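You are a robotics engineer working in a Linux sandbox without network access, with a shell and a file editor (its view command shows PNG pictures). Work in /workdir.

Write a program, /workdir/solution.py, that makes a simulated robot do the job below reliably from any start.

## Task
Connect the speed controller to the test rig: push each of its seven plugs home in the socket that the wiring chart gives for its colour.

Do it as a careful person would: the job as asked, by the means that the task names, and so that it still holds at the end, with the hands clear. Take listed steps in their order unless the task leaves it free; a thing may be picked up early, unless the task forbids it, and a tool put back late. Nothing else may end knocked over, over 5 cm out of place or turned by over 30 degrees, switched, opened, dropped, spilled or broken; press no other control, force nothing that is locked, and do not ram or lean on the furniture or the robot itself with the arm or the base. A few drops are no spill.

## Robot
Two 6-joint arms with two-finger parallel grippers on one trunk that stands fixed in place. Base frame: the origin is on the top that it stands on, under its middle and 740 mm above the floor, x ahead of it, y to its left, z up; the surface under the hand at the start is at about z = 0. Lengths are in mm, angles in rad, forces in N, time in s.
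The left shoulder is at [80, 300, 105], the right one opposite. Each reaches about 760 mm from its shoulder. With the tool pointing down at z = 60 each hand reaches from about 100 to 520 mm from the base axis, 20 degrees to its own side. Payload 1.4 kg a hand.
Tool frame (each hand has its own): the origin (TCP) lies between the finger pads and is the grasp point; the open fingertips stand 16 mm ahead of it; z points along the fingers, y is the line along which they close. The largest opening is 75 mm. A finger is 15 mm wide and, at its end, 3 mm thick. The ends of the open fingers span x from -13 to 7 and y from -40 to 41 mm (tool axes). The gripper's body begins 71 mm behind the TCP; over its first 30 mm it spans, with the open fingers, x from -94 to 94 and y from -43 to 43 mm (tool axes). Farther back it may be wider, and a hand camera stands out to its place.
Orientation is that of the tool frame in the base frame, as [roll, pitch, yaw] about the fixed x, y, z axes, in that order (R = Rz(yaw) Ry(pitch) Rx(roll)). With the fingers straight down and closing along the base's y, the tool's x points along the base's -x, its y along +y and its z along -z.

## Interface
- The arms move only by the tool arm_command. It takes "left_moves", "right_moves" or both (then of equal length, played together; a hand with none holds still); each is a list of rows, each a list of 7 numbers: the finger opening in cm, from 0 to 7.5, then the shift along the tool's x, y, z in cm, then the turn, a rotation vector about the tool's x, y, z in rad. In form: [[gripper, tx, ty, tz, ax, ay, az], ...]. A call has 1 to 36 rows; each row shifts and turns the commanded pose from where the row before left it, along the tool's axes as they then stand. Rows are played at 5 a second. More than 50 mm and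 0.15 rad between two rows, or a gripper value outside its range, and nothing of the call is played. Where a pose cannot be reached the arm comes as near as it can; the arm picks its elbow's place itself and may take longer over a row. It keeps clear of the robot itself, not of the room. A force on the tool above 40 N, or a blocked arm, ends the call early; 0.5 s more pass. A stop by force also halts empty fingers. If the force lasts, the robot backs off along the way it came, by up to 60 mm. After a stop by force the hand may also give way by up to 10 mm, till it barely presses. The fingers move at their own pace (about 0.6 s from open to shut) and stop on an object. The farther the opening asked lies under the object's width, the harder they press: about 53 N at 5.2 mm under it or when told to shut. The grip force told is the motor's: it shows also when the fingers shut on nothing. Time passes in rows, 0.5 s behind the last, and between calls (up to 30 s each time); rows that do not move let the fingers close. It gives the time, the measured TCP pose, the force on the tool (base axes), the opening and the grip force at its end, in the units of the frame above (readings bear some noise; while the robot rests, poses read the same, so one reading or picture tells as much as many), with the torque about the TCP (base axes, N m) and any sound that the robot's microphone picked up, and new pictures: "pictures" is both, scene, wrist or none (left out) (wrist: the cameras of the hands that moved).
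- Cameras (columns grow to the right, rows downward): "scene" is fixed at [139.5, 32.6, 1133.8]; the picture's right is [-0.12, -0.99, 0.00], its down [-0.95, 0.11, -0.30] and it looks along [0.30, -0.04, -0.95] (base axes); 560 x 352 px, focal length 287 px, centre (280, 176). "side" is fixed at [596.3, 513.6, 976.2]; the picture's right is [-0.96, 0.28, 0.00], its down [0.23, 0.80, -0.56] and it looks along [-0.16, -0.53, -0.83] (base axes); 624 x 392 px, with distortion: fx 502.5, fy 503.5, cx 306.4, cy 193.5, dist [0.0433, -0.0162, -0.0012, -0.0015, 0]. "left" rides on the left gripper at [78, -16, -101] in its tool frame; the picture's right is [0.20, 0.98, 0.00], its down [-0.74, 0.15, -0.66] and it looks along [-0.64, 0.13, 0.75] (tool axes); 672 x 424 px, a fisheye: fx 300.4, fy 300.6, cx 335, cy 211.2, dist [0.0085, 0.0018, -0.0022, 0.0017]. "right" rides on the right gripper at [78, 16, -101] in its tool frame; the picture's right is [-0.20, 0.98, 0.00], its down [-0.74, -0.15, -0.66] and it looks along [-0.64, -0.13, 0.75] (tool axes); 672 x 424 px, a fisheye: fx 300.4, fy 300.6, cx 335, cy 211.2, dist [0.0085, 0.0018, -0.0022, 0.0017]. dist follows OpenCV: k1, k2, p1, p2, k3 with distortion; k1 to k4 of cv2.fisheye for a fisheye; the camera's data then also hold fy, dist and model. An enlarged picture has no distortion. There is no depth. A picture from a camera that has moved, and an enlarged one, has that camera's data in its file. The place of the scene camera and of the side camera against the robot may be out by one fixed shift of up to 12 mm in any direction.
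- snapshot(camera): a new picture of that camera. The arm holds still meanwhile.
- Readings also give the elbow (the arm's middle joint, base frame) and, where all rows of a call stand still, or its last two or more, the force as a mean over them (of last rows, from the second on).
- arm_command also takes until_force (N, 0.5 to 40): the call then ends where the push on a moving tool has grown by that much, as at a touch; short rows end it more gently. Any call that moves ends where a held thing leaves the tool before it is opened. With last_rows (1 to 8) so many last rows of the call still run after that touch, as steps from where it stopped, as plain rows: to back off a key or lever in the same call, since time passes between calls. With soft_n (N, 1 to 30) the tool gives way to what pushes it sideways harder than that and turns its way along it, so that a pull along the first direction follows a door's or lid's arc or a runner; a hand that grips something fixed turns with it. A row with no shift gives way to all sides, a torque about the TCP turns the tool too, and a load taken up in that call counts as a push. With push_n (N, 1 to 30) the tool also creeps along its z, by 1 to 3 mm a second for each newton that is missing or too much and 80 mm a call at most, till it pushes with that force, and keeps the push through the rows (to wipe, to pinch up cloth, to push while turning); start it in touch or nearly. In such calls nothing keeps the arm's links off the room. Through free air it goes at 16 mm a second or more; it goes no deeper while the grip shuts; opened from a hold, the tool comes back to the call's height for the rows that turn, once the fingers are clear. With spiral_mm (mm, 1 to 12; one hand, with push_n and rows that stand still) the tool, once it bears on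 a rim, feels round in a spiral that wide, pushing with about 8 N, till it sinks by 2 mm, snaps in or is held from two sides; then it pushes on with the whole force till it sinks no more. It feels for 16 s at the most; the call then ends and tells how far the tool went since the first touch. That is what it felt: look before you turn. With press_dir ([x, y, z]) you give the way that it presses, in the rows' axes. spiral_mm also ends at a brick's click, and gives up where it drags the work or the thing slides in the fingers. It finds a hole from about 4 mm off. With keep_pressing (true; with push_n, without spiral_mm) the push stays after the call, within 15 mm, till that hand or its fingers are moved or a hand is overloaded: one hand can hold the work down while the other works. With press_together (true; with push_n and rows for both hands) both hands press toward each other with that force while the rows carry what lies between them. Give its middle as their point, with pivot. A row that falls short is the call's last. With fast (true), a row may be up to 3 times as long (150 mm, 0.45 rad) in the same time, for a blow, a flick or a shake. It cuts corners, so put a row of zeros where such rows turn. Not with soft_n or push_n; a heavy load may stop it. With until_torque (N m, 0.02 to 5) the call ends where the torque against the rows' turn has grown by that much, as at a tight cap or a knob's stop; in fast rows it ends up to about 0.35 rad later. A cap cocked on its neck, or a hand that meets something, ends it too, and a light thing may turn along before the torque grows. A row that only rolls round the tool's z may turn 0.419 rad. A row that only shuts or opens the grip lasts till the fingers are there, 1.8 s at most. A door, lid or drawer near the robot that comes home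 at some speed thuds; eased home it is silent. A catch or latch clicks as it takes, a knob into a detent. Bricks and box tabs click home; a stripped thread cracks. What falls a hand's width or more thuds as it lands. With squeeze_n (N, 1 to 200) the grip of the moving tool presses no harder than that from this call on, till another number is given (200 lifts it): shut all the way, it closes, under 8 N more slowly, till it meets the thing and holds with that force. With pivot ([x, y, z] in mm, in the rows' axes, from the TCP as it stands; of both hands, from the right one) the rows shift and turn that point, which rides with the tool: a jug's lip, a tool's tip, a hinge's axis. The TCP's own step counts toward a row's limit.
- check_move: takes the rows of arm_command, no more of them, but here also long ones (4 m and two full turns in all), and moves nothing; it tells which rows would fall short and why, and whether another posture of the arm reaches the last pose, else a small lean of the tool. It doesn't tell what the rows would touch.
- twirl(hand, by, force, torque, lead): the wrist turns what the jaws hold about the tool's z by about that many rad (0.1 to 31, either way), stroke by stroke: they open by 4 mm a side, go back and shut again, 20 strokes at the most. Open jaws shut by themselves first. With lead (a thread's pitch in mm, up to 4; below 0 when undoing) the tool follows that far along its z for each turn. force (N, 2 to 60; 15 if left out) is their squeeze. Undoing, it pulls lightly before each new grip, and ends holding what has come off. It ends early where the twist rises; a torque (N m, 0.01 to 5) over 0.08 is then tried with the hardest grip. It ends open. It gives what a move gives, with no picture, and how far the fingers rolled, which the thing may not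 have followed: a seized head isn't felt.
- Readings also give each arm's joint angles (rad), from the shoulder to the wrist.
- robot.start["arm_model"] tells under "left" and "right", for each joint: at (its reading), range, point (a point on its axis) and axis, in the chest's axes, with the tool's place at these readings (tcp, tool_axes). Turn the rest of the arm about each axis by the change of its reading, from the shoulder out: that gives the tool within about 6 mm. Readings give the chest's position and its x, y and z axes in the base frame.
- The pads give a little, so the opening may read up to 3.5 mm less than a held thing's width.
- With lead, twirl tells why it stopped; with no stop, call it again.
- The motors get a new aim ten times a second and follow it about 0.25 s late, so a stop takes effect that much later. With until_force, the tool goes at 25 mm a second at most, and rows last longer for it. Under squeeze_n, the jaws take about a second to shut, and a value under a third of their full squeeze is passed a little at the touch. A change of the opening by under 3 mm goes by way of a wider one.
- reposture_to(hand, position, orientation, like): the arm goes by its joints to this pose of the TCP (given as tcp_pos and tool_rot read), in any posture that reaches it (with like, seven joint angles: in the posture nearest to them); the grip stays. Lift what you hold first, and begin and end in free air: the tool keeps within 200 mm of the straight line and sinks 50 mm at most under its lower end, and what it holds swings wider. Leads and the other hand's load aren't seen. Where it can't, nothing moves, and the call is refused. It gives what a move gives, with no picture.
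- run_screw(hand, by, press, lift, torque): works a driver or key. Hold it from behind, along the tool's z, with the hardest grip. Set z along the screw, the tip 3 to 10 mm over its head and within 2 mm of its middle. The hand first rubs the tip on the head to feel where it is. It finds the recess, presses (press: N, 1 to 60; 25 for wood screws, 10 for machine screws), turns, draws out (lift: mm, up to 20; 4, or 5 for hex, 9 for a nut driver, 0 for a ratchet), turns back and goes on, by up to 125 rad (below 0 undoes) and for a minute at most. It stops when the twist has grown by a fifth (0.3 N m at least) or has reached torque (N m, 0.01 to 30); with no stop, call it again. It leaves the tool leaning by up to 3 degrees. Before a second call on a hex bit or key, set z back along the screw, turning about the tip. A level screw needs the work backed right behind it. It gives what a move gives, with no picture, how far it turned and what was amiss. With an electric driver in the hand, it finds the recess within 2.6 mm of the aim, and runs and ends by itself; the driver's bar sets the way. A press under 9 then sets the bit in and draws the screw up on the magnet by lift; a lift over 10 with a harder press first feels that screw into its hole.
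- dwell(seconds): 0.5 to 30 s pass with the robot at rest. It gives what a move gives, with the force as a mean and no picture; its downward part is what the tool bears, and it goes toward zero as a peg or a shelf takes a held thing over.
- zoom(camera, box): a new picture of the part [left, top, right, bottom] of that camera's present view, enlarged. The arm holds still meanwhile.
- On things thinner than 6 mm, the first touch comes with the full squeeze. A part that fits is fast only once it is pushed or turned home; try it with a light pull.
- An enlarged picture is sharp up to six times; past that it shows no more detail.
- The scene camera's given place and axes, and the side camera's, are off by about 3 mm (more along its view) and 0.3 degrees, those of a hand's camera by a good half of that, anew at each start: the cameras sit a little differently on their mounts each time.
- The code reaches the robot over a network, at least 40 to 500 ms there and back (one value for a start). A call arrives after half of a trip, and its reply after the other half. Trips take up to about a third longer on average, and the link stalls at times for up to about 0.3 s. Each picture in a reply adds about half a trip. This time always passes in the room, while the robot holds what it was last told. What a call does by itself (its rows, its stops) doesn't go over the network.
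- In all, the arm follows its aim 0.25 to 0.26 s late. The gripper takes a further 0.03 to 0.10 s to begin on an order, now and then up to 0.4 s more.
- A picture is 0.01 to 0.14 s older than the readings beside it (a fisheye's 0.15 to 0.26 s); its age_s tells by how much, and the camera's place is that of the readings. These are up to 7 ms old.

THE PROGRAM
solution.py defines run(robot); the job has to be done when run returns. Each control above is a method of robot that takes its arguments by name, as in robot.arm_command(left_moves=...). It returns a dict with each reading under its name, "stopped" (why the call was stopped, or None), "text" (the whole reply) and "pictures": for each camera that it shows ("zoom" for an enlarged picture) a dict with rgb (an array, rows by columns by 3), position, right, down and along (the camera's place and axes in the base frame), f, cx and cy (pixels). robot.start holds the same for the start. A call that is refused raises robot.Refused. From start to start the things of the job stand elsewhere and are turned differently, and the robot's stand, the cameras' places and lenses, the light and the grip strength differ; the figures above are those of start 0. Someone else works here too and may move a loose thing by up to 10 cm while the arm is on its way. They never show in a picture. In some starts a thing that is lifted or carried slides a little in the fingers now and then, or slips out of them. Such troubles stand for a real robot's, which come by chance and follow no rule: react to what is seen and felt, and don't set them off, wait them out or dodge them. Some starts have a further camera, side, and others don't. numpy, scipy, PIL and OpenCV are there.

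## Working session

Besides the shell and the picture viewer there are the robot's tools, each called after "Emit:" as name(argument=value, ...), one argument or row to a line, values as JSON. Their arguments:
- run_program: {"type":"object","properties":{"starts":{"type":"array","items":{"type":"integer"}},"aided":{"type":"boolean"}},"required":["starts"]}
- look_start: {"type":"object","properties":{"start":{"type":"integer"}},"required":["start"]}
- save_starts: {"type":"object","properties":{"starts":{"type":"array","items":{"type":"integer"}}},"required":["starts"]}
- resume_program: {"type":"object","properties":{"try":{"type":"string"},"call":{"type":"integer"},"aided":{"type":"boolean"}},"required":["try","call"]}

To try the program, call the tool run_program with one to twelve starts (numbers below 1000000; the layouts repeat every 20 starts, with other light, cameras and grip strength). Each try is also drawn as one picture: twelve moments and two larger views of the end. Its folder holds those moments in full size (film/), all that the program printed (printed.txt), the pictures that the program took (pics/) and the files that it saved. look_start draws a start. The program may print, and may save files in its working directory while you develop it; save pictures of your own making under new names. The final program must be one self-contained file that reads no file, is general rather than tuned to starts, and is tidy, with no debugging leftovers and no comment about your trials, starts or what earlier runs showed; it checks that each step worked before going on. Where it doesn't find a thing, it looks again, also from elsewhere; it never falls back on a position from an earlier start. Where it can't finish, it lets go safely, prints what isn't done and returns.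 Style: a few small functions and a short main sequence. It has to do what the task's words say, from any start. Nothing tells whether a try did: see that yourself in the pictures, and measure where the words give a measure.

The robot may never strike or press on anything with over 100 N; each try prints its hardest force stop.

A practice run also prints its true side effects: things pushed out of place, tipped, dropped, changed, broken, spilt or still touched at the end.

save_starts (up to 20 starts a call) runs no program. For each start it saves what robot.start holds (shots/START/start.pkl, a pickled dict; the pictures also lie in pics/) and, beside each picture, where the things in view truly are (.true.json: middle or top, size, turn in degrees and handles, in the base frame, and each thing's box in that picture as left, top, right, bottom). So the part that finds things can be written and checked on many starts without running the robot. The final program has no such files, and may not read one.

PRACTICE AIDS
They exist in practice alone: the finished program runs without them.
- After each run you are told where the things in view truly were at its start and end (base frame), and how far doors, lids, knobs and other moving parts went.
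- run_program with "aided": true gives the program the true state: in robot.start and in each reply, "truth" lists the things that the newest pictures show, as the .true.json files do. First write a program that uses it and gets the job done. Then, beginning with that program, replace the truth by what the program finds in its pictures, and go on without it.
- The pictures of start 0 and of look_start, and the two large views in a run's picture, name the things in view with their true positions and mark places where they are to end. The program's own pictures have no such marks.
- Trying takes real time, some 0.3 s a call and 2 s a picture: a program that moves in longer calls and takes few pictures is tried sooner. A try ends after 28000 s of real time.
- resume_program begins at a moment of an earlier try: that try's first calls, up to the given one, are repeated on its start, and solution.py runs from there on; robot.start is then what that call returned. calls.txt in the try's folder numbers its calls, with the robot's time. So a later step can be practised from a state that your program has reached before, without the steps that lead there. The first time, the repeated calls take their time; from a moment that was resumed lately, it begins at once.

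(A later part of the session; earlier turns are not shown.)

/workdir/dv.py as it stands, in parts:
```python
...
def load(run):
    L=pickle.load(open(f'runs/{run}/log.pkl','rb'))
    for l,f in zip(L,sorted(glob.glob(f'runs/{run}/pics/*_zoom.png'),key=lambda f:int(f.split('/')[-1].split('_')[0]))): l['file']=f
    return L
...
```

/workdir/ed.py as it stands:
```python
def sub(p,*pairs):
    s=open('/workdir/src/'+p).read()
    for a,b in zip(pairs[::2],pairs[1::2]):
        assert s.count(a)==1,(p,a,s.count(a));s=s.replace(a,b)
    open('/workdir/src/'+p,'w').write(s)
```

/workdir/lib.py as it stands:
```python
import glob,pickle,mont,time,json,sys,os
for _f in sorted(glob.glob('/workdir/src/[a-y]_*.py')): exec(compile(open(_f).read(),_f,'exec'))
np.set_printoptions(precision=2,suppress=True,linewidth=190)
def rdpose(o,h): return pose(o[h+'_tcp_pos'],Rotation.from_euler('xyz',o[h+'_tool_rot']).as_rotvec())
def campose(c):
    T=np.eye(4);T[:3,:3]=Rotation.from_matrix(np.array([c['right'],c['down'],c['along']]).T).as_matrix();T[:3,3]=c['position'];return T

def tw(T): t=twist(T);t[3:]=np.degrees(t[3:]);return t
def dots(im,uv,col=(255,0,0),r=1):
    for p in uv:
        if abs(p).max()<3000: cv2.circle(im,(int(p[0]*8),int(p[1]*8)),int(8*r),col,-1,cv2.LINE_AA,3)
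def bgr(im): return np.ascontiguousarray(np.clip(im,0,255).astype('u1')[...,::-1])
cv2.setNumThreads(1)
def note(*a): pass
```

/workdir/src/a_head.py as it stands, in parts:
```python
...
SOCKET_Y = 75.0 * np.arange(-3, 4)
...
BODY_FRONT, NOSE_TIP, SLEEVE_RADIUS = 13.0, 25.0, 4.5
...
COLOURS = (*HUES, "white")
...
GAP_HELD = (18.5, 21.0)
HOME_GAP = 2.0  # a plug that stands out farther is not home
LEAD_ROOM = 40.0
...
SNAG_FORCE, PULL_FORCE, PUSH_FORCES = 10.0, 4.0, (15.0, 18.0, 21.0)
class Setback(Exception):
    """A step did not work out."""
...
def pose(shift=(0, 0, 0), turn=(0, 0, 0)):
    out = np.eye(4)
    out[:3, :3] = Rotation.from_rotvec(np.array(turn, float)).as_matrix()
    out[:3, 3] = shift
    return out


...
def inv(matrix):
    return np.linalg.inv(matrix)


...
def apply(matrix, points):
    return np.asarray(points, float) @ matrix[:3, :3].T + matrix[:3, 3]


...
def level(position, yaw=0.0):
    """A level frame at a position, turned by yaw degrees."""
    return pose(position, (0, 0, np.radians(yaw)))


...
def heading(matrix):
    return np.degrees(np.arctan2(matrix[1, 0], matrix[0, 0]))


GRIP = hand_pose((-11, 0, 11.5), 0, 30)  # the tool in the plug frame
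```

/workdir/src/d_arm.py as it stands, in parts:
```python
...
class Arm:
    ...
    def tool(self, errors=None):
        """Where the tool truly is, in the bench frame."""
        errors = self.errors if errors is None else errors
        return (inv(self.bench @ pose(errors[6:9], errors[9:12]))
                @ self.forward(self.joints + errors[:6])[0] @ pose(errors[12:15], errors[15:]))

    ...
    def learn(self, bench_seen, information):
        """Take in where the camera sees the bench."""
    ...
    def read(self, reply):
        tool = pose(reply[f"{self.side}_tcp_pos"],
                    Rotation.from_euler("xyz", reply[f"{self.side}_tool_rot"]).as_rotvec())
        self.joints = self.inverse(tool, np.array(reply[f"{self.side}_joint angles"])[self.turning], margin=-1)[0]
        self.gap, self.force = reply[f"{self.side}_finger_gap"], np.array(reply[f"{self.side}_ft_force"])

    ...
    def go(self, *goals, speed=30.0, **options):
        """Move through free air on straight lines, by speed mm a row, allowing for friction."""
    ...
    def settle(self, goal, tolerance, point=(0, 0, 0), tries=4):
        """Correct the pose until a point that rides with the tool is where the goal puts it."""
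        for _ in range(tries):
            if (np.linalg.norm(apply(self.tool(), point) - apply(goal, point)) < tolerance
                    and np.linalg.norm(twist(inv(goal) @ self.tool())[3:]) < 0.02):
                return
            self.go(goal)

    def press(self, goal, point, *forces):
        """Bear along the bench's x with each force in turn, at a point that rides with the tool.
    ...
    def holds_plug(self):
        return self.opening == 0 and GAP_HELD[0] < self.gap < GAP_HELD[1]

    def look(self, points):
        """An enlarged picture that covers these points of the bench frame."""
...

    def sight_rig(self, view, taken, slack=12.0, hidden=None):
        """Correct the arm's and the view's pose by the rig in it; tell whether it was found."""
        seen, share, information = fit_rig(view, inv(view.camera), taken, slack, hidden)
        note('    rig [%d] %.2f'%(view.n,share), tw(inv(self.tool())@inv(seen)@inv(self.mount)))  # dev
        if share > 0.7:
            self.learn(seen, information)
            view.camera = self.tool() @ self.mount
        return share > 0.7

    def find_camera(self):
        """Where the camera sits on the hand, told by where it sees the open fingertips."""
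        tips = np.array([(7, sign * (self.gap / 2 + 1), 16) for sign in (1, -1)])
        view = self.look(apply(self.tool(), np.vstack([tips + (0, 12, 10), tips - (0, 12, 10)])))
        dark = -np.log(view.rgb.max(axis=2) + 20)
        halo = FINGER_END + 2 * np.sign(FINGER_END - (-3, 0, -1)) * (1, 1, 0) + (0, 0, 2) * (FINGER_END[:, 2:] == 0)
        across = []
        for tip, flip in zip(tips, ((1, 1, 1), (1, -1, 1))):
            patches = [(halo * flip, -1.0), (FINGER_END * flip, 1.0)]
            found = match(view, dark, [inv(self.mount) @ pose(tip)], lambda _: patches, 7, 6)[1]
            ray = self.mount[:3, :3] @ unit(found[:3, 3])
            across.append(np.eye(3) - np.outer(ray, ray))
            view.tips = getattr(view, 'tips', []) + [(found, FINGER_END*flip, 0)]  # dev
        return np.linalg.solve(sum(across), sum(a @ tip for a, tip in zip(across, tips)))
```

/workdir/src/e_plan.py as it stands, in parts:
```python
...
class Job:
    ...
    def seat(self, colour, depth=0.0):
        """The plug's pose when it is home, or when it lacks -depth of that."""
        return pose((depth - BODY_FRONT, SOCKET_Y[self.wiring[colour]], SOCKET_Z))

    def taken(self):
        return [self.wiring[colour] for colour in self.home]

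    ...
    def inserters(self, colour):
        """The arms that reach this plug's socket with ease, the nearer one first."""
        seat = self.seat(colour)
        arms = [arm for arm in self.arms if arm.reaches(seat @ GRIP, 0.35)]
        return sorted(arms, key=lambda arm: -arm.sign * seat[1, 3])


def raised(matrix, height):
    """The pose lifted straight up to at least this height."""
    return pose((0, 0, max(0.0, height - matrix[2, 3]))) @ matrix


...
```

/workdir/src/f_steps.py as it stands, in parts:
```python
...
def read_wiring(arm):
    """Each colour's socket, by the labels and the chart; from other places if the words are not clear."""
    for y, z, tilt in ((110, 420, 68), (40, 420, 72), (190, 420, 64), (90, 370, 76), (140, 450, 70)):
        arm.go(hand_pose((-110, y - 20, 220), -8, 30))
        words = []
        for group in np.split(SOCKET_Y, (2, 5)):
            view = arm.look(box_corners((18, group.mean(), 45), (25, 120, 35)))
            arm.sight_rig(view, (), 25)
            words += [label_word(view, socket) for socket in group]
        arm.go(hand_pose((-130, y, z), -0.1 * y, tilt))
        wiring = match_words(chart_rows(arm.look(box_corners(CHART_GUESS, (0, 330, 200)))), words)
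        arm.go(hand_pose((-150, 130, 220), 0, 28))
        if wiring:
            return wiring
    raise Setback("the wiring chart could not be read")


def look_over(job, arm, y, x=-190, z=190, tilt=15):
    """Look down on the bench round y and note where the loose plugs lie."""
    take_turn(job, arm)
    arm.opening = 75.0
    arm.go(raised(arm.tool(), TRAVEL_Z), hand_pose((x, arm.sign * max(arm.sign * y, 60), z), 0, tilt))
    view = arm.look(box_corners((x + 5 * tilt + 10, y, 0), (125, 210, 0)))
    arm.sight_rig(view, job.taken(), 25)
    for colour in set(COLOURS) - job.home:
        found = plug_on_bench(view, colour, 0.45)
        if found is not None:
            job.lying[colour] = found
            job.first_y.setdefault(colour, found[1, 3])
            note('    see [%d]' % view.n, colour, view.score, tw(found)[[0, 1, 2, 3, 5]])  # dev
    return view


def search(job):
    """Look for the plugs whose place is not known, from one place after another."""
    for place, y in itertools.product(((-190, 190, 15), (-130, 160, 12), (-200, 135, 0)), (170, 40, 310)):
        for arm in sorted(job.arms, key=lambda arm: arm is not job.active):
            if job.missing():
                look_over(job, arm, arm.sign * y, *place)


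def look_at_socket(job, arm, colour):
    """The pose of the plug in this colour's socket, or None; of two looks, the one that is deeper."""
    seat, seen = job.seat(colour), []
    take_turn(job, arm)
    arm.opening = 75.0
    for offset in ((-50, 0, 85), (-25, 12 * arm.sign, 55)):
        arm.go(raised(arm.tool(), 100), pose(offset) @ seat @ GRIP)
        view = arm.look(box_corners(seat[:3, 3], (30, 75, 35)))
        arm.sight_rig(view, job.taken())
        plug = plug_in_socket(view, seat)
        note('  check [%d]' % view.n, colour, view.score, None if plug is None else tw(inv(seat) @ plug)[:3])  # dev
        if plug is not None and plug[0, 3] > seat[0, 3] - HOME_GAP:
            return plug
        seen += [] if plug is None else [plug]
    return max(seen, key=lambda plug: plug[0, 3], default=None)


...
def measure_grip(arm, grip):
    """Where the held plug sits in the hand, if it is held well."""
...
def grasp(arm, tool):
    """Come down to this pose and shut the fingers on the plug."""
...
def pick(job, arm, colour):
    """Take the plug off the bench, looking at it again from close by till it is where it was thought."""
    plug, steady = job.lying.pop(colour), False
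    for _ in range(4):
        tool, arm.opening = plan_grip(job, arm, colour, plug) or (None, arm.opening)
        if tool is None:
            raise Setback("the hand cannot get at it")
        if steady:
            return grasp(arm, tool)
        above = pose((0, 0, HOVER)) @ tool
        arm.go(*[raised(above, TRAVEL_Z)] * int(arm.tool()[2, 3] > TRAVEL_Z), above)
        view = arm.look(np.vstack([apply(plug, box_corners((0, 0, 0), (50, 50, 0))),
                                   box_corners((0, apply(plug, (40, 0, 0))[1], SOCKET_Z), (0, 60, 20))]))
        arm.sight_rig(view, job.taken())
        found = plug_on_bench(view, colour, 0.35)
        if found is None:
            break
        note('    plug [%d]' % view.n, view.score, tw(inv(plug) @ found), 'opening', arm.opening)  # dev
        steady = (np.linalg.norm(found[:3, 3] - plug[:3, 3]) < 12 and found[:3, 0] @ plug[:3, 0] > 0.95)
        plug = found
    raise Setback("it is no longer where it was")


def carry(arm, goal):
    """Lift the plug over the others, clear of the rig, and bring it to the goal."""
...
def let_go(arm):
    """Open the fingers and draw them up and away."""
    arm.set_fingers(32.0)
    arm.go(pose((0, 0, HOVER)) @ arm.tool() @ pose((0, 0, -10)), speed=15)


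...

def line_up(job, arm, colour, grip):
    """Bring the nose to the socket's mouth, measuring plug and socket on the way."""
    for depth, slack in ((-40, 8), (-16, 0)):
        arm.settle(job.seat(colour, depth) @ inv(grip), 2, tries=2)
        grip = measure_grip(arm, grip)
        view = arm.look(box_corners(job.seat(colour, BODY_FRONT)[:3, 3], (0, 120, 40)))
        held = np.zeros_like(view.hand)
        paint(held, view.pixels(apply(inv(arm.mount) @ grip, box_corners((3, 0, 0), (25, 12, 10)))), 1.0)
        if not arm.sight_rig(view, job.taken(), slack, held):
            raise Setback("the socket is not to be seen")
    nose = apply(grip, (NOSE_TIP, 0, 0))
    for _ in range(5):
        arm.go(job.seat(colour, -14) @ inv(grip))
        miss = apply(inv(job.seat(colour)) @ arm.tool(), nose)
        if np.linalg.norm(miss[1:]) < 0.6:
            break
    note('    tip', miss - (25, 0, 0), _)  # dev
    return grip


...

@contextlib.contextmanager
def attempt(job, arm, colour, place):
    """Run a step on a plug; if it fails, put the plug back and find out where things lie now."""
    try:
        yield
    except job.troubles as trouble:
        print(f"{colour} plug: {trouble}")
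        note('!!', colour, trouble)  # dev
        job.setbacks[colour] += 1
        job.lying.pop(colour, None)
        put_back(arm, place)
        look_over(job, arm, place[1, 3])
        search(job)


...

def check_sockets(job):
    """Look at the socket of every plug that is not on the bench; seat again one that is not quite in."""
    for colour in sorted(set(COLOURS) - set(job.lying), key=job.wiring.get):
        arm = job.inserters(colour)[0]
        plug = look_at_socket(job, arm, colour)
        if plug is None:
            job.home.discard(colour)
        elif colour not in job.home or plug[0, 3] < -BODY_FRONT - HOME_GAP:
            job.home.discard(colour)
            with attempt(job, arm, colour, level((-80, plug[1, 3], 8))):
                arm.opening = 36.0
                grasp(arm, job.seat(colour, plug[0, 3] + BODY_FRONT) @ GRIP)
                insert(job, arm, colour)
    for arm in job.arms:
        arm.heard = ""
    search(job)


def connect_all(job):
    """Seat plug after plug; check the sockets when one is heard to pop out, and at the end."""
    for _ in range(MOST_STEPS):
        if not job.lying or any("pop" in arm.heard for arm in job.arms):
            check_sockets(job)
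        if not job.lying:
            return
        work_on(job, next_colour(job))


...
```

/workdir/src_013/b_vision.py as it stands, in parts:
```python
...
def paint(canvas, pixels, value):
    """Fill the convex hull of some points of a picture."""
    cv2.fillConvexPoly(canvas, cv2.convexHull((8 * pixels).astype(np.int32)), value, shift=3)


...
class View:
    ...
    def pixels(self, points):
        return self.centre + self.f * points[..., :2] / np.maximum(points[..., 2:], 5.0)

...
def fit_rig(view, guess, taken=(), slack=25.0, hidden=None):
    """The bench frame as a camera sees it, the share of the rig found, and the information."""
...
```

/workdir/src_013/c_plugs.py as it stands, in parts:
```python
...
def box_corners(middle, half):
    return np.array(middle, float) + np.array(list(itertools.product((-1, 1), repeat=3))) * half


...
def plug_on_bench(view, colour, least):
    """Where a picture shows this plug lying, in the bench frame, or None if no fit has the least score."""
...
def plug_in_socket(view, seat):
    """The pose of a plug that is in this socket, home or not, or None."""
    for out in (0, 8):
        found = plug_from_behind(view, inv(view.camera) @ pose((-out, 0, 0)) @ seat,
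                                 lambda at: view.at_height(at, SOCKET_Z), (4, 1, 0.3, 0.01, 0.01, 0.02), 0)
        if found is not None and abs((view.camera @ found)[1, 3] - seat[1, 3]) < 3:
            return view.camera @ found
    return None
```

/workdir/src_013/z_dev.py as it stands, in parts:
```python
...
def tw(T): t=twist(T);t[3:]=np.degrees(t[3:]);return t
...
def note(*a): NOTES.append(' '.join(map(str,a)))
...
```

View /workdir/v/yellow.png

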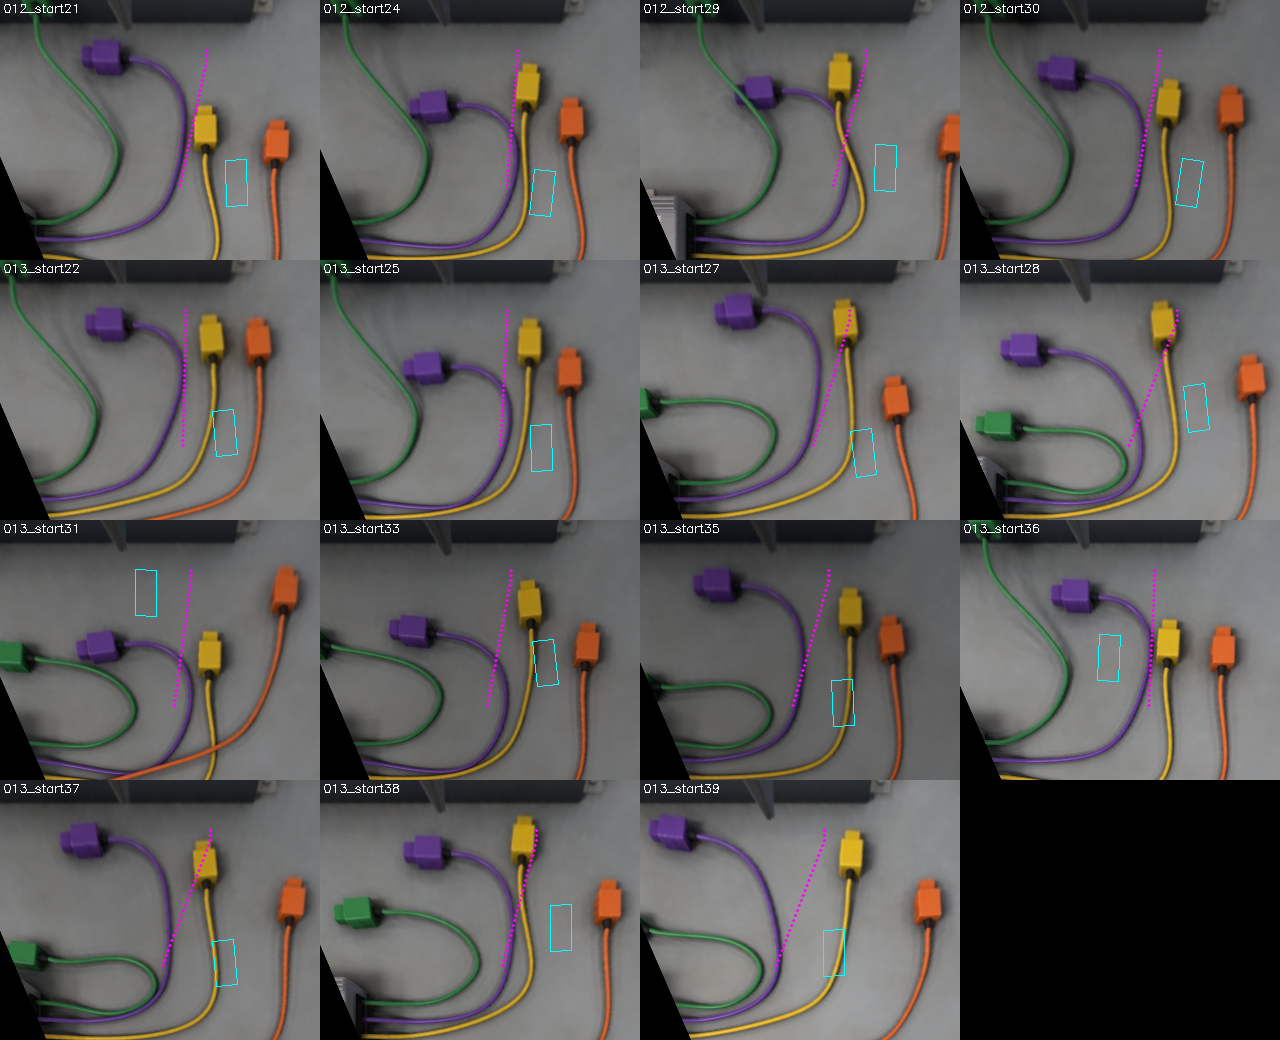

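```bash
cd /workdir && python t_spot.py red 012 013; python t_spot.py orange 013; grep -v "rig \[" runs/013_start27/notes.txt | grep -B6 -A3 '^!!' | cut -c1-150 | head -60
```

```text
012_start22 red [-79. 119.] old [-80.0, 85.0] new [-85.  85.]
012_start30 red [-97. 142.] old [-75.0, 80.0] new [-70.  85.]
013_start22 red [-80. 120.] old [-75.0, 40.0] new [-55.  85.]
013_start25 red [-96. 137.] old [-90.0, 80.0] new [-90.  85.]
013_start27 red [-98. 118.] old [-90.0, 75.0] new [-110.   75.]
013_start28 red [-99. 155.] old [-100.0, 200.0] new [-75.  80.]
013_start33 red [-99. 138.] old [-145.0, 65.0] new [-55.  85.]
013_start34 red [-79. 132.] old [-115.0, 200.0] new [-65.  75.]
013_start35 red [-108.  149.] old [-115.0, 200.0] new [-70.  80.]
013_start36 red [-92. 135.] old [-115.0, 190.0] new [-90.  55.]
013_start37 red [-35. 134.] old [-75.0, 210.0] new [-55.  60.]
013_start38 red [-35. 120.] old [-75.0, 205.0] new [-50.  80.]
013_start39 red [-75. 138.] old [-95.0, 220.0] new [-65.  90.]
013_start22 orange [ -70. -296.] old [-120.0, -15.0] new [-120.  -20.]
013_start28 orange [-106. -296.] old [-120.0, -15.0] new [-95. -15.]
013_start31 orange [ -60. -315.] old [-120.0, -15.0] new [-115.  -15.]
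013_start33 orange [-113. -299.] old [-120.0, -15.0] new [-125.   20.]
013_start35 orange [-107. -286.] old [-120.0, -15.0] new [-125.  -15.]
013_start36 orange [-117. -291.] old [-120.0, -15.0] new [-100.   15.]
013_start37 orange [-108. -304.] old [-120.0, -15.0] new [-125.    0.]
013_start38 orange [-110. -294.] old [-120.0, -15.0] new [-100.    0.]
    press 0 (15.0, 15.0, 0) tip [ 0.3 -0.   0.1] [0.9 0.1 1.5]
    press 0.3 (-4.0, -4.0) tip [-1.  -1.6 -0.5] [4.  1.6 0. ]
    press 0.3 (0, 0) tip [ 0.2 -1.3 -0.3] [-0.9  1.3  1. ]
== orange subject orange left blockers []
    plug [240] 0.58 [-0.2  1.  -0.2 -0.3  0.2 -3.8] opening 36
    closed 21.1 [-2.3  0.7 -1.9 -0.1 -0.  -0. ]
!! orange the fingers did not close on the plug alone
    carried [-1.3  1.5  4. ] gap 20.9
  *[246] 429s  left hand out of reach, approached as far as the arm can: row 1 (row 1: the arm can't take that pose from this posture; short by 0.0 mm
    see [250] orange 0.9 [-129.1 -256.     8.4   -0.4   11.6]
== orange subject orange left blockers []
    see [252] orange 0.91 [-129.2 -255.6    8.4   -0.4   11.5]
    plug [254] 0.56 [ 0.9 -6.5 -0.7  0.2  0.3 -1.5] opening 36
    closed 0.0 [-4.5  0.6 -6.6  0.1 -0.5 -0. ]
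!! orange the fingers did not close on the plug alone
    see [263] orange 0.91 [-131.4 -250.7    8.4   -0.3   15. ]
== orange subject orange left blockers []
    see [265] orange 0.91 [-131.6 -250.6    8.4   -0.4   15.3]
    plug [267] 0.58 [ 0.5 -4.8 -0.6  0.1  0.2 -1.7] opening 36
    closed 0.2 [-7.7  6.8 -8.5 -1.4 -1.1  1. ]
!! orange the fingers did not close on the plug alone
    see [276] orange 0.9 [-131.9 -247.7    8.4   -0.4   16. ]
== orange subject orange left blockers []
    see [278] orange 0.91 [-131.7 -247.8    8.4   -0.4   16. ]
```

```bash
cd /workdir && grep -h -B14 -A12 "check" runs/013_start34/notes.txt | grep -v "rig \[" | cut -c1-150 | head -50; cat > t_push.py <<'EOF'
import glob,re,sys,numpy as np,collections
np.set_printoptions(precision=1,suppress=True,linewidth=200)
D=collections.defaultdict(list);C=collections.defaultdict(list)
for f in sorted(sum((glob.glob(f'runs/{p}*/notes.txt') for p in sys.argv[1:]),[])):
    for l in open(f):
        w=l.replace('[',' ').replace(']',' ').split()
        if w and w[0]=='==': key=(w[3],w[4]);seq=[]
        if w and w[0]=='press': seq.append([float(x) for x in w[w.index('tip')+1:][:3]])
        if w and w[0]=='press' and '(0, 0)' in l: D[key].append(np.r_[seq[0],seq[1],seq[-1],len(seq)])
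        if w and w[0]=='check':
            if 'None' in l: print(f,l.strip())
            else: C[w[2]].append([float(x) for x in w[-3:]])
for k,v in sorted(D.items()):
    v=np.array(v);print(k,len(v),'mean',v.mean(0),'\n      sd',v.std(0),'max',abs(v).max(0)[[1,2,4,5,7,8,9]])
for k,v in C.items(): v=np.array(v);print(k,len(v),v.mean(0),v.min(0),v.max(0))
EOF
python t_push.py 013
```

```text
    closed 20.2 [-0.9 -0.5  0.1  0.2 -0.2 -0. ]
    carried [ 0.3 -0.1  0.9] gap 20.2
    in hand [226] 1.15/0.80 [-1.   0.8  0.3  1.4] gap 20.2
    in hand [230] 1.15/0.87 [-2.3  0.5  1.   1.2] gap 20.2
    tip [-14.3   0.2  -0.6] 4
    press -10 (1, 2, 2) tip [-7.6  1.2  0.4] [-2.4  0.2 -0.4]
    press -6 (3, 4, 5, 6, 6) tip [-3.   1.9  1.1] [-6.6 -0.6 -0.6]
  *[238] 398s  heard: snap
    press 0 (15.0, 15.0, 0) tip [1.3 1.5 0.3] [ 2.3 -0.6  0.3]
    press 1.3 (-4.0, -4.0) tip [ 0.  -0.7 -0.2] [ 4.5 -0.1 -0.3]
    press 1.3 (0, 0) tip [ 1.4 -0.1  0.5] [ 1.6 -1.2  0.3]
  check [246] purple 0.72/1.00 [-0.2 -0.   0. ]
  check [248] yellow 0.99/1.00 [-0.2  0.3  0. ]
  check [250] green 0.61/1.00 [-0.6 -0.2  0. ]
  check [253] red 0.83/0.96 [-0.5  0.1 -0. ]
  check [255] orange 0.98/0.56 None
  check [257] orange 0.99/0.47 None
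  check [259] blue 0.79/0.96 [-0.1  0.   0. ]
  check [261] white 1.00/1.00 [-0.2  0.1 -0. ]
runs/013_start34/notes.txt check [255] orange 0.98/0.56 None
runs/013_start34/notes.txt check [257] orange 0.99/0.47 None
('blue', 'left') 12 mean [-9.3  0.3  0.6 -4.8  1.   1.   0.3 -0.1 -0.1  5.5] 
      sd [0.8 0.4 0.8 2.  0.4 0.6 0.3 0.6 0.2 1.1] max [0.8 2.  1.7 2.5 1.2 0.5 8. ]
('green', 'right') 12 mean [-9.3 -0.3  0.3 -5.4 -1.1  0.9 -0.3  0.1 -0.   6. ] 
      sd [0.8 0.7 0.9 2.2 0.9 0.8 1.  0.5 0.4 1.9] max [ 1.4  2.3  2.6  2.7  1.3  1.  11. ]
('orange', 'left') 10 mean [-9.7  0.3  0.6 -4.9  0.7  0.6  0.2  0.2 -0.2  6.4] 
      sd [1.  0.7 0.7 2.1 1.  0.4 0.8 0.4 0.3 3.3] max [ 1.4  2.   2.2  1.   0.7  0.6 16. ]
('orange', 'right') 2 mean [-10.5  -0.4   0.1  -8.8  -1.8   0.8   0.5   0.9   0.9   8. ] 
      sd [0.5 1.7 2.5 0.2 1.9 2.2 0.6 0.7 0.  0. ] max [2.1 2.6 3.8 3.  1.6 1.  8. ]
('purple', 'right') 12 mean [-9.1 -0.6  0.3 -3.9 -0.9  0.7  0.3  0.2 -0.3  5. ] 
      sd [0.7 0.7 0.7 0.6 0.7 0.3 0.5 0.7 0.3 0. ] max [2.2 2.1 1.9 1.2 1.7 0.8 5. ]
('red', 'left') 11 mean [-9.6  0.6  0.4 -5.1  1.3  0.6 -0.4 -0.1  0.   5.5] 
      sd [1.2 0.4 0.8 2.6 0.7 0.4 1.  0.5 0.6 1.2] max [1.2 2.3 2.3 1.4 0.7 1.4 8. ]
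('white', 'left') 13 mean [-9.2  0.2  0.5 -4.2  0.7  1.   0.5  0.1 -0.1  5.8] 
      sd [0.8 0.5 0.8 1.5 0.7 0.5 0.4 0.6 0.2 2.2] max [ 1.2  2.5  1.9  2.4  1.6  0.6 13. ]
('yellow', 'right') 11 mean [-9.1 -0.7  0.4 -4.4 -1.1  0.9  0.  -0.2 -0.   5.3] 
      sd [0.9 0.6 0.6 1.8 0.7 0.4 0.5 0.6 0.2 0.9] max [1.6 1.7 2.5 1.9 1.2 0.4 8. ]
purple 10 [-0.2 -0.   0. ] [-0.5 -0.3  0. ] [-0.   0.2  0. ]
yellow 10 [-0.3  0.3  0. ] [-0.9  0.1  0. ] [0.2 0.4 0. ]
green 11 [-0.8  0.   0. ] [-2.1 -0.5  0. ] [-0.4  0.3  0. ]
red 11 [-0.7  0.2  0. ] [-2.6 -0.   0. ] [0.3 0.7 0. ]
orange 9 [-0.3 -0.1  0. ] [-0.6 -0.4  0. ] [-0.1  0.1  0. ]
blue 10 [-0.2  0.1  0. ] [-0.4  0.   0. ] [0.  0.4 0. ]
white 10 [-0.2  0.   0. ] [-0.6 -0.2 -0. ] [ 0.   0.2 -0. ]
```

```bash
cd /workdir && for d in runs/013_*; do grep -E "^    (tip|press)|^==|heard" $d/notes.txt | awk -v d=$d '/^==/{k=$4" "$5} /^    tip/{buf=$0} /press -10|press -6|heard|press 0 \(1/{buf=buf" |"$0} /press -18/{print d,k,buf}' | sed 's/  */ /g; s/(1, 2, 2)//; s/(3, 4, 5, 6, 6)//; s/runs.013_//' | cut -c1-230; done
```

```text
start27 blue left tip [-13.1 -0.4 -0.2] 3 | press -10  tip [-10.2 -0.1 2. ] [-2.5 0. 0.5] | press -6  tip [-9. 0.8 2.5] [-7.2 0.4 0.8]
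start27 red left tip [-14.6 0.4 0.3] 0 | press -10  tip [-12.8 0.9 0.3] [-3.5 0.3 0.2] | press -6  tip [-11.7 1.9 0.3] [-8.7 0.7 -0.2]
start27 orange left tip [-14.7 0.3 -0.2] 3 | press -10  tip [-11.2 -0. 1. ] [-2.8 0.1 -0.5] | press -6  tip [-9.9 0.9 1.6] [-6.2 1.9 0. ]
start27 orange left tip [-14.1 -0.1 -0.2] 0 | press -10  tip [-10.8 -0.5 2.3] [-3.2 1. -0.1] | press -6  tip [-9.5 0.3 2.4] [-7. 0.3 0.5]
start28 green right tip [-14.3 -0.1 0.5] 2 | press -10  tip [-10.3 -0.9 1.7] [-6.7 -3.4 -0.5] | press -6  tip [-8.7 -1.3 1.8] [-11.4 -3.9 -1.8]
start28 white left tip [-14.2 0.5 0. ] 4 | press -10  tip [-10.4 0.1 2.5] [-2.1 0. -0.1] | press -6  tip [-9.3 1. 2.4] [-7.1 -0.4 0.2]
start31 blue left tip [-14.8 0.1 -0.4] 4 | press -10  tip [-10.6 0.8 2. ] [-3. -0.4 -0.6] | press -6  tip [-9.3 1.2 2.2] [-8.2 0.2 0.6]
start31 green right tip [-15.2 0.1 -0.5] 2 | press -10  tip [-10.4 1.4 2.3] [-3. 0.1 0.8] | press -6  tip [-9.2 1. 2.7] [-5.7 -0.1 -0.7]
start33 red left tip [-14.5 -0.4 -0.2] 1 | press -10  tip [-10.4 -0.4 1.6] [-3. 1.3 -0.3] | press -6  tip [-8.9 -0. 1.4] [-6.8 -1.2 1.1]
start34 orange right tip [-14.3 1.7 -0.4] 4 | press -10  tip [-11. -2.1 -2.4] [-5.6 -3.9 -1.3] | press -6  tip [-8.9 -3.8 -1.5] [-7.1 -0.5 0.6]
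start36 orange left tip [-13.6 -0.3 0.2] 0 | press -10  tip [-10.9 -1.4 0.7] [-4.2 0.6 -0.9] | press -6  tip [-9.5 -1.5 0.9] [-7.6 0.6 0.5]
start36 white left tip [-14.3 0.2 -0.4] 1 | press -10  tip [-10.5 -0.4 2.3] [-2.4 -1.4 0.3] | press -6  tip [-9.1 -0.7 2.5] [-5.9 0.1 1.2]
start37 yellow right tip [-15.4 0.3 -0.3] 0 | press -10  tip [-11.3 0.9 1.7] [-6. -1. 0.2] | press -6  tip [-10.1 0.3 1.9] [-8.3 -0.6 0.1]
start38 orange left tip [-13.6 0.1 1.1] 4 | press -10  tip [-9.6 0.7 3.8] [-2.3 0. -0.7] | press -6  tip [-8.2 0.9 3.7] [-8.7 0. 0. ]
start38 orange left tip [-15. 0.6 -0.7] 4 | press -10  tip [-9.7 0. 2.9] [-2.5 1.1 -0.8] | press -6  tip [-8.5 0.2 3.1] [-7.3 0.2 -0.2]
start38 orange left tip [-14.6 0. -0.4] 3 | press -10  tip [-9.8 0.1 3.8] [-3.2 0.4 -0.2] | press -6  tip [-8.5 0.4 4.6] [-4.3 -1.6 1.6]
start39 green right tip [-13.6 0.2 0.1] 0 | press -10  tip [-9.9 0.2 0.9] [-3. -0.1 -0.1] | press -6  tip [-8.6 -0.4 1. ] [-8.5 -1.5 0.1]
start39 green right tip [-12.6 0.6 0.5] 4 | press -10  tip [-10. -0. 0.3] [-5.1 -0.8 -0.3] | press -6  tip [-8.6 -0.5 0.4] [-7.9 0.4 1.2]
start39 orange right tip [-13.8 2.3 0.8] 4 | press -10  tip [-10. 1.3 2.6] [-2.1 0.9 0.1] | press -6  tip [-8.6 0.1 3. ] [-8. -2.1 -0.3]
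```

```bash
cd /workdir && cat > t_corr.py <<'EOF'
from dv import *
import collections
D=collections.defaultdict(list)
for d in sorted(sum((glob.glob(f'runs/{p}*') for p in sys.argv[1:]),[])):
    L={l['n']:l for l in pickle.load(open(d+'/log.pkl','rb'))}
    for line in open(d+'/notes.txt'):
        w=line.replace('[',' ').replace(']',' ').split()
        if w[:1]==['rig']:
            t=np.array(w[3:9],float);fn=L[int(w[1])]['fn'][-1];r=(float(w[2]),np.linalg.norm(t[:3]),np.linalg.norm(t[3:]))
            D[fn].append(r)
            if r[0]>0.7 and (r[1]>12 or r[2]>3) : print(d,fn,line.strip())
for k,v in D.items():
    v=np.array(v);g=v[v[:,0]>.7];print(k,len(v),'fail',len(v)-len(g),'share p5 %.2f'%np.percentile(g[:,0],5),'shift',np.percentile(g[:,1],(50,90,99,100)),'turn',np.percentile(g[:,2],(50,90,99,100)))
EOF
python t_corr.py 013
```

```text
runs/013_start27 pick rig [267] 0.77 [  3.6 -12.1   1.9  -0.    0.2   0.3]
runs/013_start34 look_over rig [291] 0.71 [-2.4 34.3  1.3  0.6  0.6  0.4]
runs/013_start34 look_over rig [293] 0.81 [ 6.3 19.  -8.1 -0.5 -0.3 -0.8]
read_wiring 36 fail 0 share p5 0.93 shift [0.74 3.45 5.02 5.3 ] turn [0.1  0.42 0.74 0.82]
look_over 288 fail 7 share p5 0.95 shift [ 1.52  5.09 10.04 34.41] turn [0.32 0.81 1.46 1.84]
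pick 130 fail 27 share p5 0.83 shift [ 1.76  3.39 11.77 12.77] turn [0.36 0.7  1.16 1.57]
line_up 206 fail 1 share p5 0.91 shift [1.15 1.99 3.02 3.44] turn [0.17 0.3  0.59 0.86]
look_at_socket 73 fail 0 share p5 0.95 shift [0.94 1.62 2.04 2.04] turn [0.22 0.3  0.41 0.51]
```

```bash
cd /workdir && cat > /tmp/e.py <<'EOF'
from ed import sub
s=open('src/d_arm.py').read()
i=s.index('    def sight_rig');j=s.index('    def find_camera')
s=s[:i]+'''    def sight_rig(self, view, taken, slacks=(12, 0), hidden=None):
        """Correct the arm's and the view's pose by the rig in it; tell whether it was found."""
        for slack in slacks:
            seen, share, information = fit_rig(view, inv(view.camera), taken, slack, hidden)
            change = inv(self.tool()) @ inv(seen) @ inv(self.mount)
            note('    rig [%d] %.2f' % (view.n, share), tw(change))  # dev
            if share > (0.7 if np.linalg.norm(change[:3, 3]) < 10 else 0.9):
                self.learn(seen, information)
                view.camera = self.tool() @ self.mount
                return True
        return False

'''+s[j:]
open('src/d_arm.py','w').write(s)
s=open('src/f_steps.py').read()
i=s.index('def line_up');j=s.index('@contextlib.contextmanager')
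s=s[:i]+'''def nose_offset(job, arm, colour, grip):
    """How far the held plug's nose is from where it will be at home."""
    return apply(inv(job.seat(colour)) @ arm.tool() @ grip, (NOSE_TIP, 0, 0)) - (NOSE_TIP, 0, 0)


def line_up(job, arm, colour, grip):
    """Bring the nose to the socket's mouth, measuring plug and socket on the way."""
    sighted = False
    for depth, slacks in ((-40, (8, 0)), (-16, (0,))):
        arm.settle(job.seat(colour, depth) @ inv(grip), 2, tries=2)
        grip = measure_grip(arm, grip)
        view = arm.look(box_corners(job.seat(colour, BODY_FRONT)[:3, 3], (0, 120, 40)))
        held = np.zeros_like(view.hand)
        paint(held, view.pixels(apply(inv(arm.mount) @ grip, box_corners((3, 0, 0), (25, 12, 10)))), 1.0)
        sighted |= arm.sight_rig(view, job.taken(), slacks, held)
    if not sighted:
        raise Setback("the socket is not to be seen")
    for _ in range(5):
        arm.go(job.seat(colour, -14) @ inv(grip))
        if np.linalg.norm(nose_offset(job, arm, colour, grip)[1:]) < 0.8:
            break
    note('    tip', nose_offset(job, arm, colour, grip), _)  # dev
    return grip


def bear(job, arm, colour, grip, aim, *forces):
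    """Aim the held plug at this offset from home and bear on it; return the offset that it then has."""
    if not arm.holds_plug():
        raise Setback("it slipped at the socket")
    arm.press(pose(aim) @ job.seat(colour) @ inv(grip), apply(grip, (20, 0, 0)), *forces)
    note('    press', np.round(aim, 1), forces, 'tip', nose_offset(job, arm, colour, grip), arm.force)  # dev
    return nose_offset(job, arm, colour, grip)


def feel_in(job, arm, colour, grip):
    """Ease the nose into the socket, correcting the aim as it bears on the rim; tell whether it went in."""
    aside = np.zeros(3)
    for depth, forces in [(-11, (1, 2, 2))] * 2 + [(-8, (3, 4, 4)), (-6, (5, 6, 6, 6)), (-6, (2, 6, 6, 6))]:
        offset = bear(job, arm, colour, grip, aside + (depth, 0, 0), *forces)
        if offset[0] > -6.5:
            return True
        aside -= offset * (0, 0.7, 0.7)
    return False


def push_home(job, arm, colour, grip):
    """Push the plug in till it snaps and try it with a light pull; tell whether it holds."""
    push, before = functools.partial(bear, job, arm, colour, grip), len(arm.heard)
    for force in PUSH_FORCES:
        rest = push((0, 0, 0), force, force, 0)
        if "snap" in arm.heard[before:]:
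            break
    push(rest, -PULL_FORCE, -PULL_FORCE)
    holds = push(rest, 0, 0)[0] > rest[0] - 2.5 > -6 and "pop" not in arm.heard[before:].split("snap")[-1]
    push((0, 0, 0), 8, 8, 0, 0)
    return holds and ("snap" in arm.heard[before:] or colour in job.home)


def insert(job, arm, colour, entered=False):
    """Seat the plug that is held in front of its socket, or in it."""
    grip = inv(GRIP)
    for _ in range(3):
        if not entered:
            grip = line_up(job, arm, colour, grip)
        if (entered or feel_in(job, arm, colour, grip)) and push_home(job, arm, colour, grip):
            job.home.add(colour)
            return let_go(arm)
        entered = False
        job.home.discard(colour)
        bear(job, arm, colour, grip, (-18, 0, 0), -PULL_FORCE, 0, 0)
    raise Setback("it does not go home")


def put_back(arm, place):
    """After a setback, bring what is still held back to its place, or else just down, and lift the hand."""
    if arm.opening == 0 and arm.gap > 10 and np.linalg.norm((arm.tool() - place @ GRIP)[:3, 3]) > 15:
        with contextlib.suppress(Setback):
            carry(arm, pose((0, 0, 6)) @ place)
        with contextlib.suppress(Setback):
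            here = arm.tool() @ inv(GRIP)
            low = level((min(here[0, 3], -35), here[1, 3], 10), heading(here)) @ GRIP
            arm.go(raised(low, arm.tool()[2, 3]), low, speed=6, until_force=SNAG_FORCE)
    let_go(arm)


'''+s[j:]
i=s.index('def check_sockets');j=s.index('def connect_all')
s=s[:i]+'''def check_sockets(job):
    """Look at the socket of every plug that is not on the bench; push in again one that is not quite home."""
    for colour in sorted(set(COLOURS) - set(job.lying), key=job.wiring.get):
        arm = job.inserters(colour)[0]
        for last in (False, False, True):
            plug = look_at_socket(job, arm, colour)
            if plug is not None and colour in job.home and is_home(plug, job.seat(colour)):
                break
            if plug is None or last:
                job.home.discard(colour)
                break
            with attempt(job, arm, colour, level((-80, plug[1, 3], 8))):
                arm.opening = 36.0
                grasp(arm, job.seat(colour, plug[0, 3] + BODY_FRONT) @ GRIP)
                insert(job, arm, colour, entered=True)
    for arm in job.arms:
        arm.heard = ""
    search(job)


'''+s[j:]
open('src/f_steps.py','w').write(s)
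sub('f_steps.py','arm.sight_rig(view, (), 25)','arm.sight_rig(view, (), (25, 0))','arm.sight_rig(view, job.taken(), 25)','arm.sight_rig(view, job.taken(), (25, 0))',
'plug_on_bench(view, colour, 0.35)','plug_on_bench(view, colour, 0.28)',
'if plug is not None and plug[0, 3] > seat[0, 3] - HOME_GAP:','if plug is not None and is_home(plug, seat):',
'def look_at_socket(','''def is_home(plug, seat):
    return plug[0, 3] > seat[0, 3] - HOME_GAP and abs(plug[1, 3] - seat[1, 3]) < HOME_GAP


def look_at_socket(''',
'        job.lying.pop(colour, None)\n','        job.lying.pop(colour, None)\n        job.home.discard(colour)\n')
sub('c_plugs.py','(4, 1, 0.3, 0.01, 0.01, 0.02)','(4, 2, 0.3, 0.01, 0.01, 0.06)','seat[1, 3]) < 3:','seat[1, 3]) < 6:')
sub('a_head.py','HOME_GAP = 2.0','HOME_GAP = 1.6')
EOF
python /tmp/e.py; cat t_home.py; grep -h check runs/013_start*/notes.txt | awk '{x=$5; gsub(/\[/,"",x); if (x=="") x=$6; if (x+0<-1.2) print}'
```

```text
from dv import *
W=dict(white=6, blue=5, orange=4, red=3, green=2, yellow=1, purple=0)
for l in load('011_start5'):
    if l['fn'][-1] in('insert','run'):
        v=view('011_start5',l);print(l['n'],end=' ')
        for c,k in W.items():
            seat=pose((-13,SOCKET_Y[k],38))
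            if v.shows(apply(inv(v.camera)@seat,box_corners((0,0,0),(20,12,8)))).all():
                p=plug_in_socket(v,seat);print(c,v.score,None if p is None else tw(inv(seat)@p)[:3].round(1),end=' | ')
        print()
  check [310] red 0.91/0.74 [-2.6  0.2 -0. ]
  check [312] red 0.92/0.74 [-2.6  0.3  0. ]
  check [269] green 0.63/1.00 [-2.1 -0.2 -0. ]
  check [271] green 0.66/0.91 [-2.1 -0.5 -0. ]
```

```bash
cd /workdir && grep -l "check \[269\] green" runs/013*/notes.txt; grep -l "check \[310\] red" runs/013*/notes.txt; cat > t_home.py <<'EOF'
from dv import *
W=dict(white=6, blue=5, orange=4, red=3, green=2, yellow=1, purple=0)
for run in sorted(os.path.basename(d) for p in sys.argv[1:] for d in glob.glob(f'runs/{p}*')):
    names={int(l.split('[')[1].split(']')[0]):l.split()[2] for l in open(f'runs/{run}/notes.txt') if l.startswith('  check')}
    print(run,end=' ')
    for l in load(run):
        if l['n'] in names:
            v=view(run,l);c=names[l['n']];seat=pose((-13,SOCKET_Y[W[c]],38));p=plug_in_socket(v,seat)
            print(c[0],'None' if p is None else '%.1f %.1f %.0f'%tuple(tw(inv(seat)@p)[[0,1,5]]),end=' | ')
    print()
EOF
python t_home.py 013
```

```text
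runs/013_start36/notes.txt
runs/013_start27/notes.txt
013_start22 p -0.3 -0.1 -1 | y -0.4 0.1 -0 | g -0.4 -0.1 -1 | r -0.6 0.5 0 | o -0.4 0.1 0 | b -0.2 0.1 0 | w -0.1 0.2 0 | 
013_start25 
013_start27 p -0.2 -0.1 -1 | y -0.2 0.1 -1 | g -0.6 0.1 -1 | r -2.6 0.2 -0 | r -2.6 0.3 -0 | o -0.2 -0.0 -0 | b -0.3 0.1 0 | w -0.4 0.3 0 | 
013_start28 p -0.2 -0.1 -0 | y -0.4 0.2 -1 | g -1.0 0.1 -0 | r 0.1 0.4 1 | o -0.4 -0.1 0 | b -0.4 0.1 0 | w -0.4 -0.1 1 | 
013_start31 p -0.3 -0.3 -0 | y 0.2 0.3 -0 | g -0.5 0.2 -1 | r -0.3 0.8 0 | o -0.2 0.1 0 | b -0.1 0.4 0 | w 0.0 0.1 1 | 
013_start33 p -0.5 0.0 -0 | y -0.5 0.2 -0 | g -0.5 0.1 -0 | r 0.3 0.3 1 | o -0.2 -0.2 1 | b -0.0 0.1 0 | w -0.6 -0.1 0 | 
013_start34 p -0.1 -0.1 -0 | y -0.2 0.2 -1 | g -0.6 -0.2 -0 | r -0.5 0.2 0 | o -2.0 3.5 -1 | o -2.0 3.5 -1 | b -0.1 0.1 0 | w -0.2 0.1 0 | 
013_start35 p -0.5 -0.2 -0 | y -0.2 0.1 -0 | g -0.6 0.1 -1 | r -0.0 0.2 1 | o -0.6 -0.3 1 | b -0.1 0.2 0 | w -0.3 0.0 0 | 
013_start36 p -0.3 0.1 -0 | y -0.2 0.3 -0 | g -2.1 -0.2 0 | g -2.1 -0.5 -0 | r -0.4 0.3 0 | o -0.3 -0.0 -0 | b 0.0 0.3 0 | w -0.1 0.1 0 | 
013_start37 p -0.0 -0.2 -0 | y -0.9 0.1 -0 | g -0.3 0.1 -0 | r -0.4 0.2 0 | o -0.1 -0.0 1 | b -0.2 0.1 0 | w -0.1 0.1 0 | 
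013_start38 p -0.1 0.1 -1 | y -0.4 0.2 -0 | g -0.4 0.2 -0 | r -0.6 0.2 0 | o -0.5 -0.3 -0 | b -0.3 0.2 0 | w -0.2 0.0 0 | 
013_start39 
```

```bash
cd /workdir && grep -v "rig \[" runs/013_start36/notes.txt | awk '/^== green/{p=1} /^== [^g]/{p=0} /check \[269/{p=1} /check.*red/{p=0} p' | grep -v see | cut -c1-130; echo;  grep -v "rig \[" runs/013_start27/notes.txt | awk '/^== red subject red/{p=1} /^== [^r]/{p=0} /check \[310/{p=1} /check.*orange/{p=0} p' | grep -v see | cut -c1-130; python dv.py 013_start36 3 420 267-274; cp v/a.png v/b.png
```

```text
== green subject green right blockers []
    plug [75] 0.68 [ 1.3  0.8 -0.2  0.1  0.2  0.1] opening 36
    closed 20.0 [ 0.8  0.5  0.3 -0.1  0.1 -0.1]
    carried [0.5 0.2 0.5] gap 20.4
    in hand [80] 0.68/0.51 [-1.3 -0.1 -3.5 -3.8] gap 20.4
    in hand [83] 0.74/0.54 [-1.2  0.1 -3.5 -3.7] gap 20.4
    tip [-14.1   0.   -0.4] 4
    press -10 (1, 2, 2) tip [-10.7  -0.7  -1.6] [-3.5 -0.1 -1.7]
    press -6 (3, 4, 5, 6, 6) tip [-6.9 -1.2 -1. ] [-6.6 -0.2 -0.6]
  *[91] 178s  heard: snap
    press 0 (15.0, 15.0, 0) tip [-3.  -0.5 -1.3] [-0.9  0.2  0.6]
    press -3.0 (-4.0, -4.0) tip [-5.8  2.3 -1.8] [3.2 0.7 1.4]
    press -3.0 (0, 0) tip [-3.4 -0.2 -1. ] [-1.  -0.2  0.7]
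  check [269] green 0.63/1.00 [-2.1 -0.2 -0. ]
  check [271] green 0.66/0.91 [-2.1 -0.5 -0. ]
    closed 20.0 [-1.   0.   0.  -0.2  0.2  0.2]
  *[275] 503s  heard: pop
    in hand [277] 0.74/0.76 [ 0.3 -0.1 -1.2  1. ] gap 20.0
    in hand [281] 0.76/0.80 [ 0.5 -0.1 -1.4  1.1] gap 20.0
    tip [-14.3   0.2  -0.4] 1
    press -10 (1, 2, 2) tip [-10.5  -0.4   2.3] [-2.4 -1.4  0.3]
    press -6 (3, 4, 5, 6, 6) tip [-9.1 -0.7  2.5] [-5.9  0.1  1.2]
    press -18 (-4.0, 0, 0) tip [-18.2   1.   -0.5] [-3.3 -1.8 -0.6]
    in hand [290] 0.70/0.87 [ 0.8 -0.1 -1.3  0.6] gap 20.0
    in hand [293] 0.76/0.78 [ 0.3 -0.  -1.   0. ] gap 20.0
    tip [-13.8   0.2   0.4] 0
    press -10 (1, 2, 2) tip [-10.2  -0.3   1. ] [-4.9 -2.7  0.1]
    press -6 (3, 4, 5, 6, 6) tip [-3.9 -1.3  0.9] [-6.6 -1.2 -1.8]
  *[297] 525s  heard: snap
    press 0 (15.0, 15.0, 0) tip [-0.3  0.5  0.2] [ 0.5 -1.1 -1.5]
    press -0.3 (-4.0, -4.0) tip [-2.5  2.6 -0.3] [5.  0.7 2.1]
    press -0.3 (0, 0) tip [-0.3  0.2  0.1] [-2.2 -0.8 -0.5]

== red subject red left blockers []
    plug [152] 0.72 [ 0.8 -0.6 -0.  -0.5  0.4 -0.1] opening 36
    closed 19.9 [ 1.3 -0.6 -0.5  0.   0.1 -0. ]
    carried [ 2.2 -0.2  0.8] gap 19.9
    in hand [157] 0.89/0.56 [-0.2 -0.1 -0.8 -6.2] gap 19.9
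    in hand [160] 0.97/0.56 [-0.1 -0.  -0.7 -6.6] gap 19.9
    tip [-14.6   0.4   0.3] 0
    press -10 (1, 2, 2) tip [-12.8   0.9   0.3] [-3.5  0.3  0.2]
    press -6 (3, 4, 5, 6, 6) tip [-11.7   1.9   0.3] [-8.7  0.7 -0.2]
    press -18 (-4.0, 0, 0) tip [-19.7  -0.   -3.5] [-2.   2.2 -1.4]
    in hand [168] 0.95/0.56 [-0.2  0.  -0.6 -6.7] gap 19.9
    in hand [172] 0.97/0.56 [-0.1 -0.  -0.7 -6.7] gap 19.9
    tip [-14.2   0.4  -0.3] 1
    press -10 (1, 2, 2) tip [-11.    1.2  -1.8] [-2.2 -0.9 -0.3]
    press -6 (3, 4, 5, 6, 6) tip [-6.3  1.5 -1.1] [-4.1 -0.4  1. ]
  *[177] 316s  heard: snap
    press 0 (15.0, 15.0, 0) tip [-2.5  0.2 -0.9] [ 3.9 -2.4  1.4]
    press -2.5 (-4.0, -4.0) tip [-5.8 -2.9 -2. ] [ 3.6 -1.2  1.1]
    press -2.5 (0, 0) tip [-3.3 -0.7 -1.4] [-1.   0.3 -0.6]
  check [310] red 0.91/0.74 [-2.6  0.2 -0. ]
  check [312] red 0.92/0.74 [-2.6  0.3  0. ]
    closed 20.2 [ 1.6  0.4  0.6 -0.2  0.3  0.2]
  *[316] 552s  heard: pop
    in hand [318] 0.89/0.74 [ 1.6  0.1  0.7 -0.3] gap 20.2
    in hand [322] 0.93/0.72 [ 1.8  0.1  0.5 -0.1] gap 20.2
    tip [-14.7   0.3  -0.2] 3
    press -10 (1, 2, 2) tip [-11.2  -0.    1. ] [-2.8  0.1 -0.5]
    press -6 (3, 4, 5, 6, 6) tip [-9.9  0.9  1.6] [-6.2  1.9  0. ]
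    press -18 (-4.0, 0, 0) tip [-21.3  -1.3  -2.5] [ 0.5 -0.2 -2. ]
    in hand [333] 0.86/0.80 [2.5 0.2 0.1 0.4] gap 20.2
    in hand [336] 0.91/0.83 [ 2.2  0.1  0.3 -0.5] gap 20.2
    tip [-14.1  -0.1  -0.2] 0
    press -10 (1, 2, 2) tip [-10.8  -0.5   2.3] [-3.2  1.  -0.1]
    press -6 (3, 4, 5, 6, 6) tip [-9.5  0.3  2.4] [-7.   0.3  0.5]
    press -18 (-4.0, 0, 0) tip [-19.   -0.2  -1.8] [-0.9 -0.3 -0.8]
    in hand [343] 0.88/0.84 [ 3.   0.2 -0.1  0.2] gap 20.2
    in hand [347] 0.92/0.70 [2.4 0.2 0.2 0.1] gap 20.2
    tip [-13.4  -0.5  -0.3] 1
    press -10 (1, 2, 2) tip [-9.1  1.1 -0. ] [-2.6  1.  -1.8]
    press -6 (3, 4, 5, 6, 6) tip [-3.5  2.   0.9] [-6.   0.3 -0.8]
  *[352] 587s  heard: snap
    press 0 (15.0, 15.0, 0) tip [-0.1  0.8 -0.3] [ 0.3 -0.8  1.4]
    press -0.1 (-4.0, -4.0) tip [-2.1 -1.9 -0.7] [ 2.9 -1.6  0.8]
    press -0.1 (0, 0) tip [-0.   0.3 -0.2] [-0.3  0.2  2. ]
```

```bash
cd /workdir && python dv.py 013_start27 3 420 152-161 310-312 && cp v/a.png v/c.png; python dv.py 013_start36 3 420 75-84 269-271; python - <<'EOF'
import cv2,numpy as np
a=cv2.imread('/workdir/v/c.png');b=cv2.imread('/workdir/v/a.png');print(a.shape,b.shape)
EOF
```

```text
(1260, 1260, 3) (1260, 1260, 3)
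```

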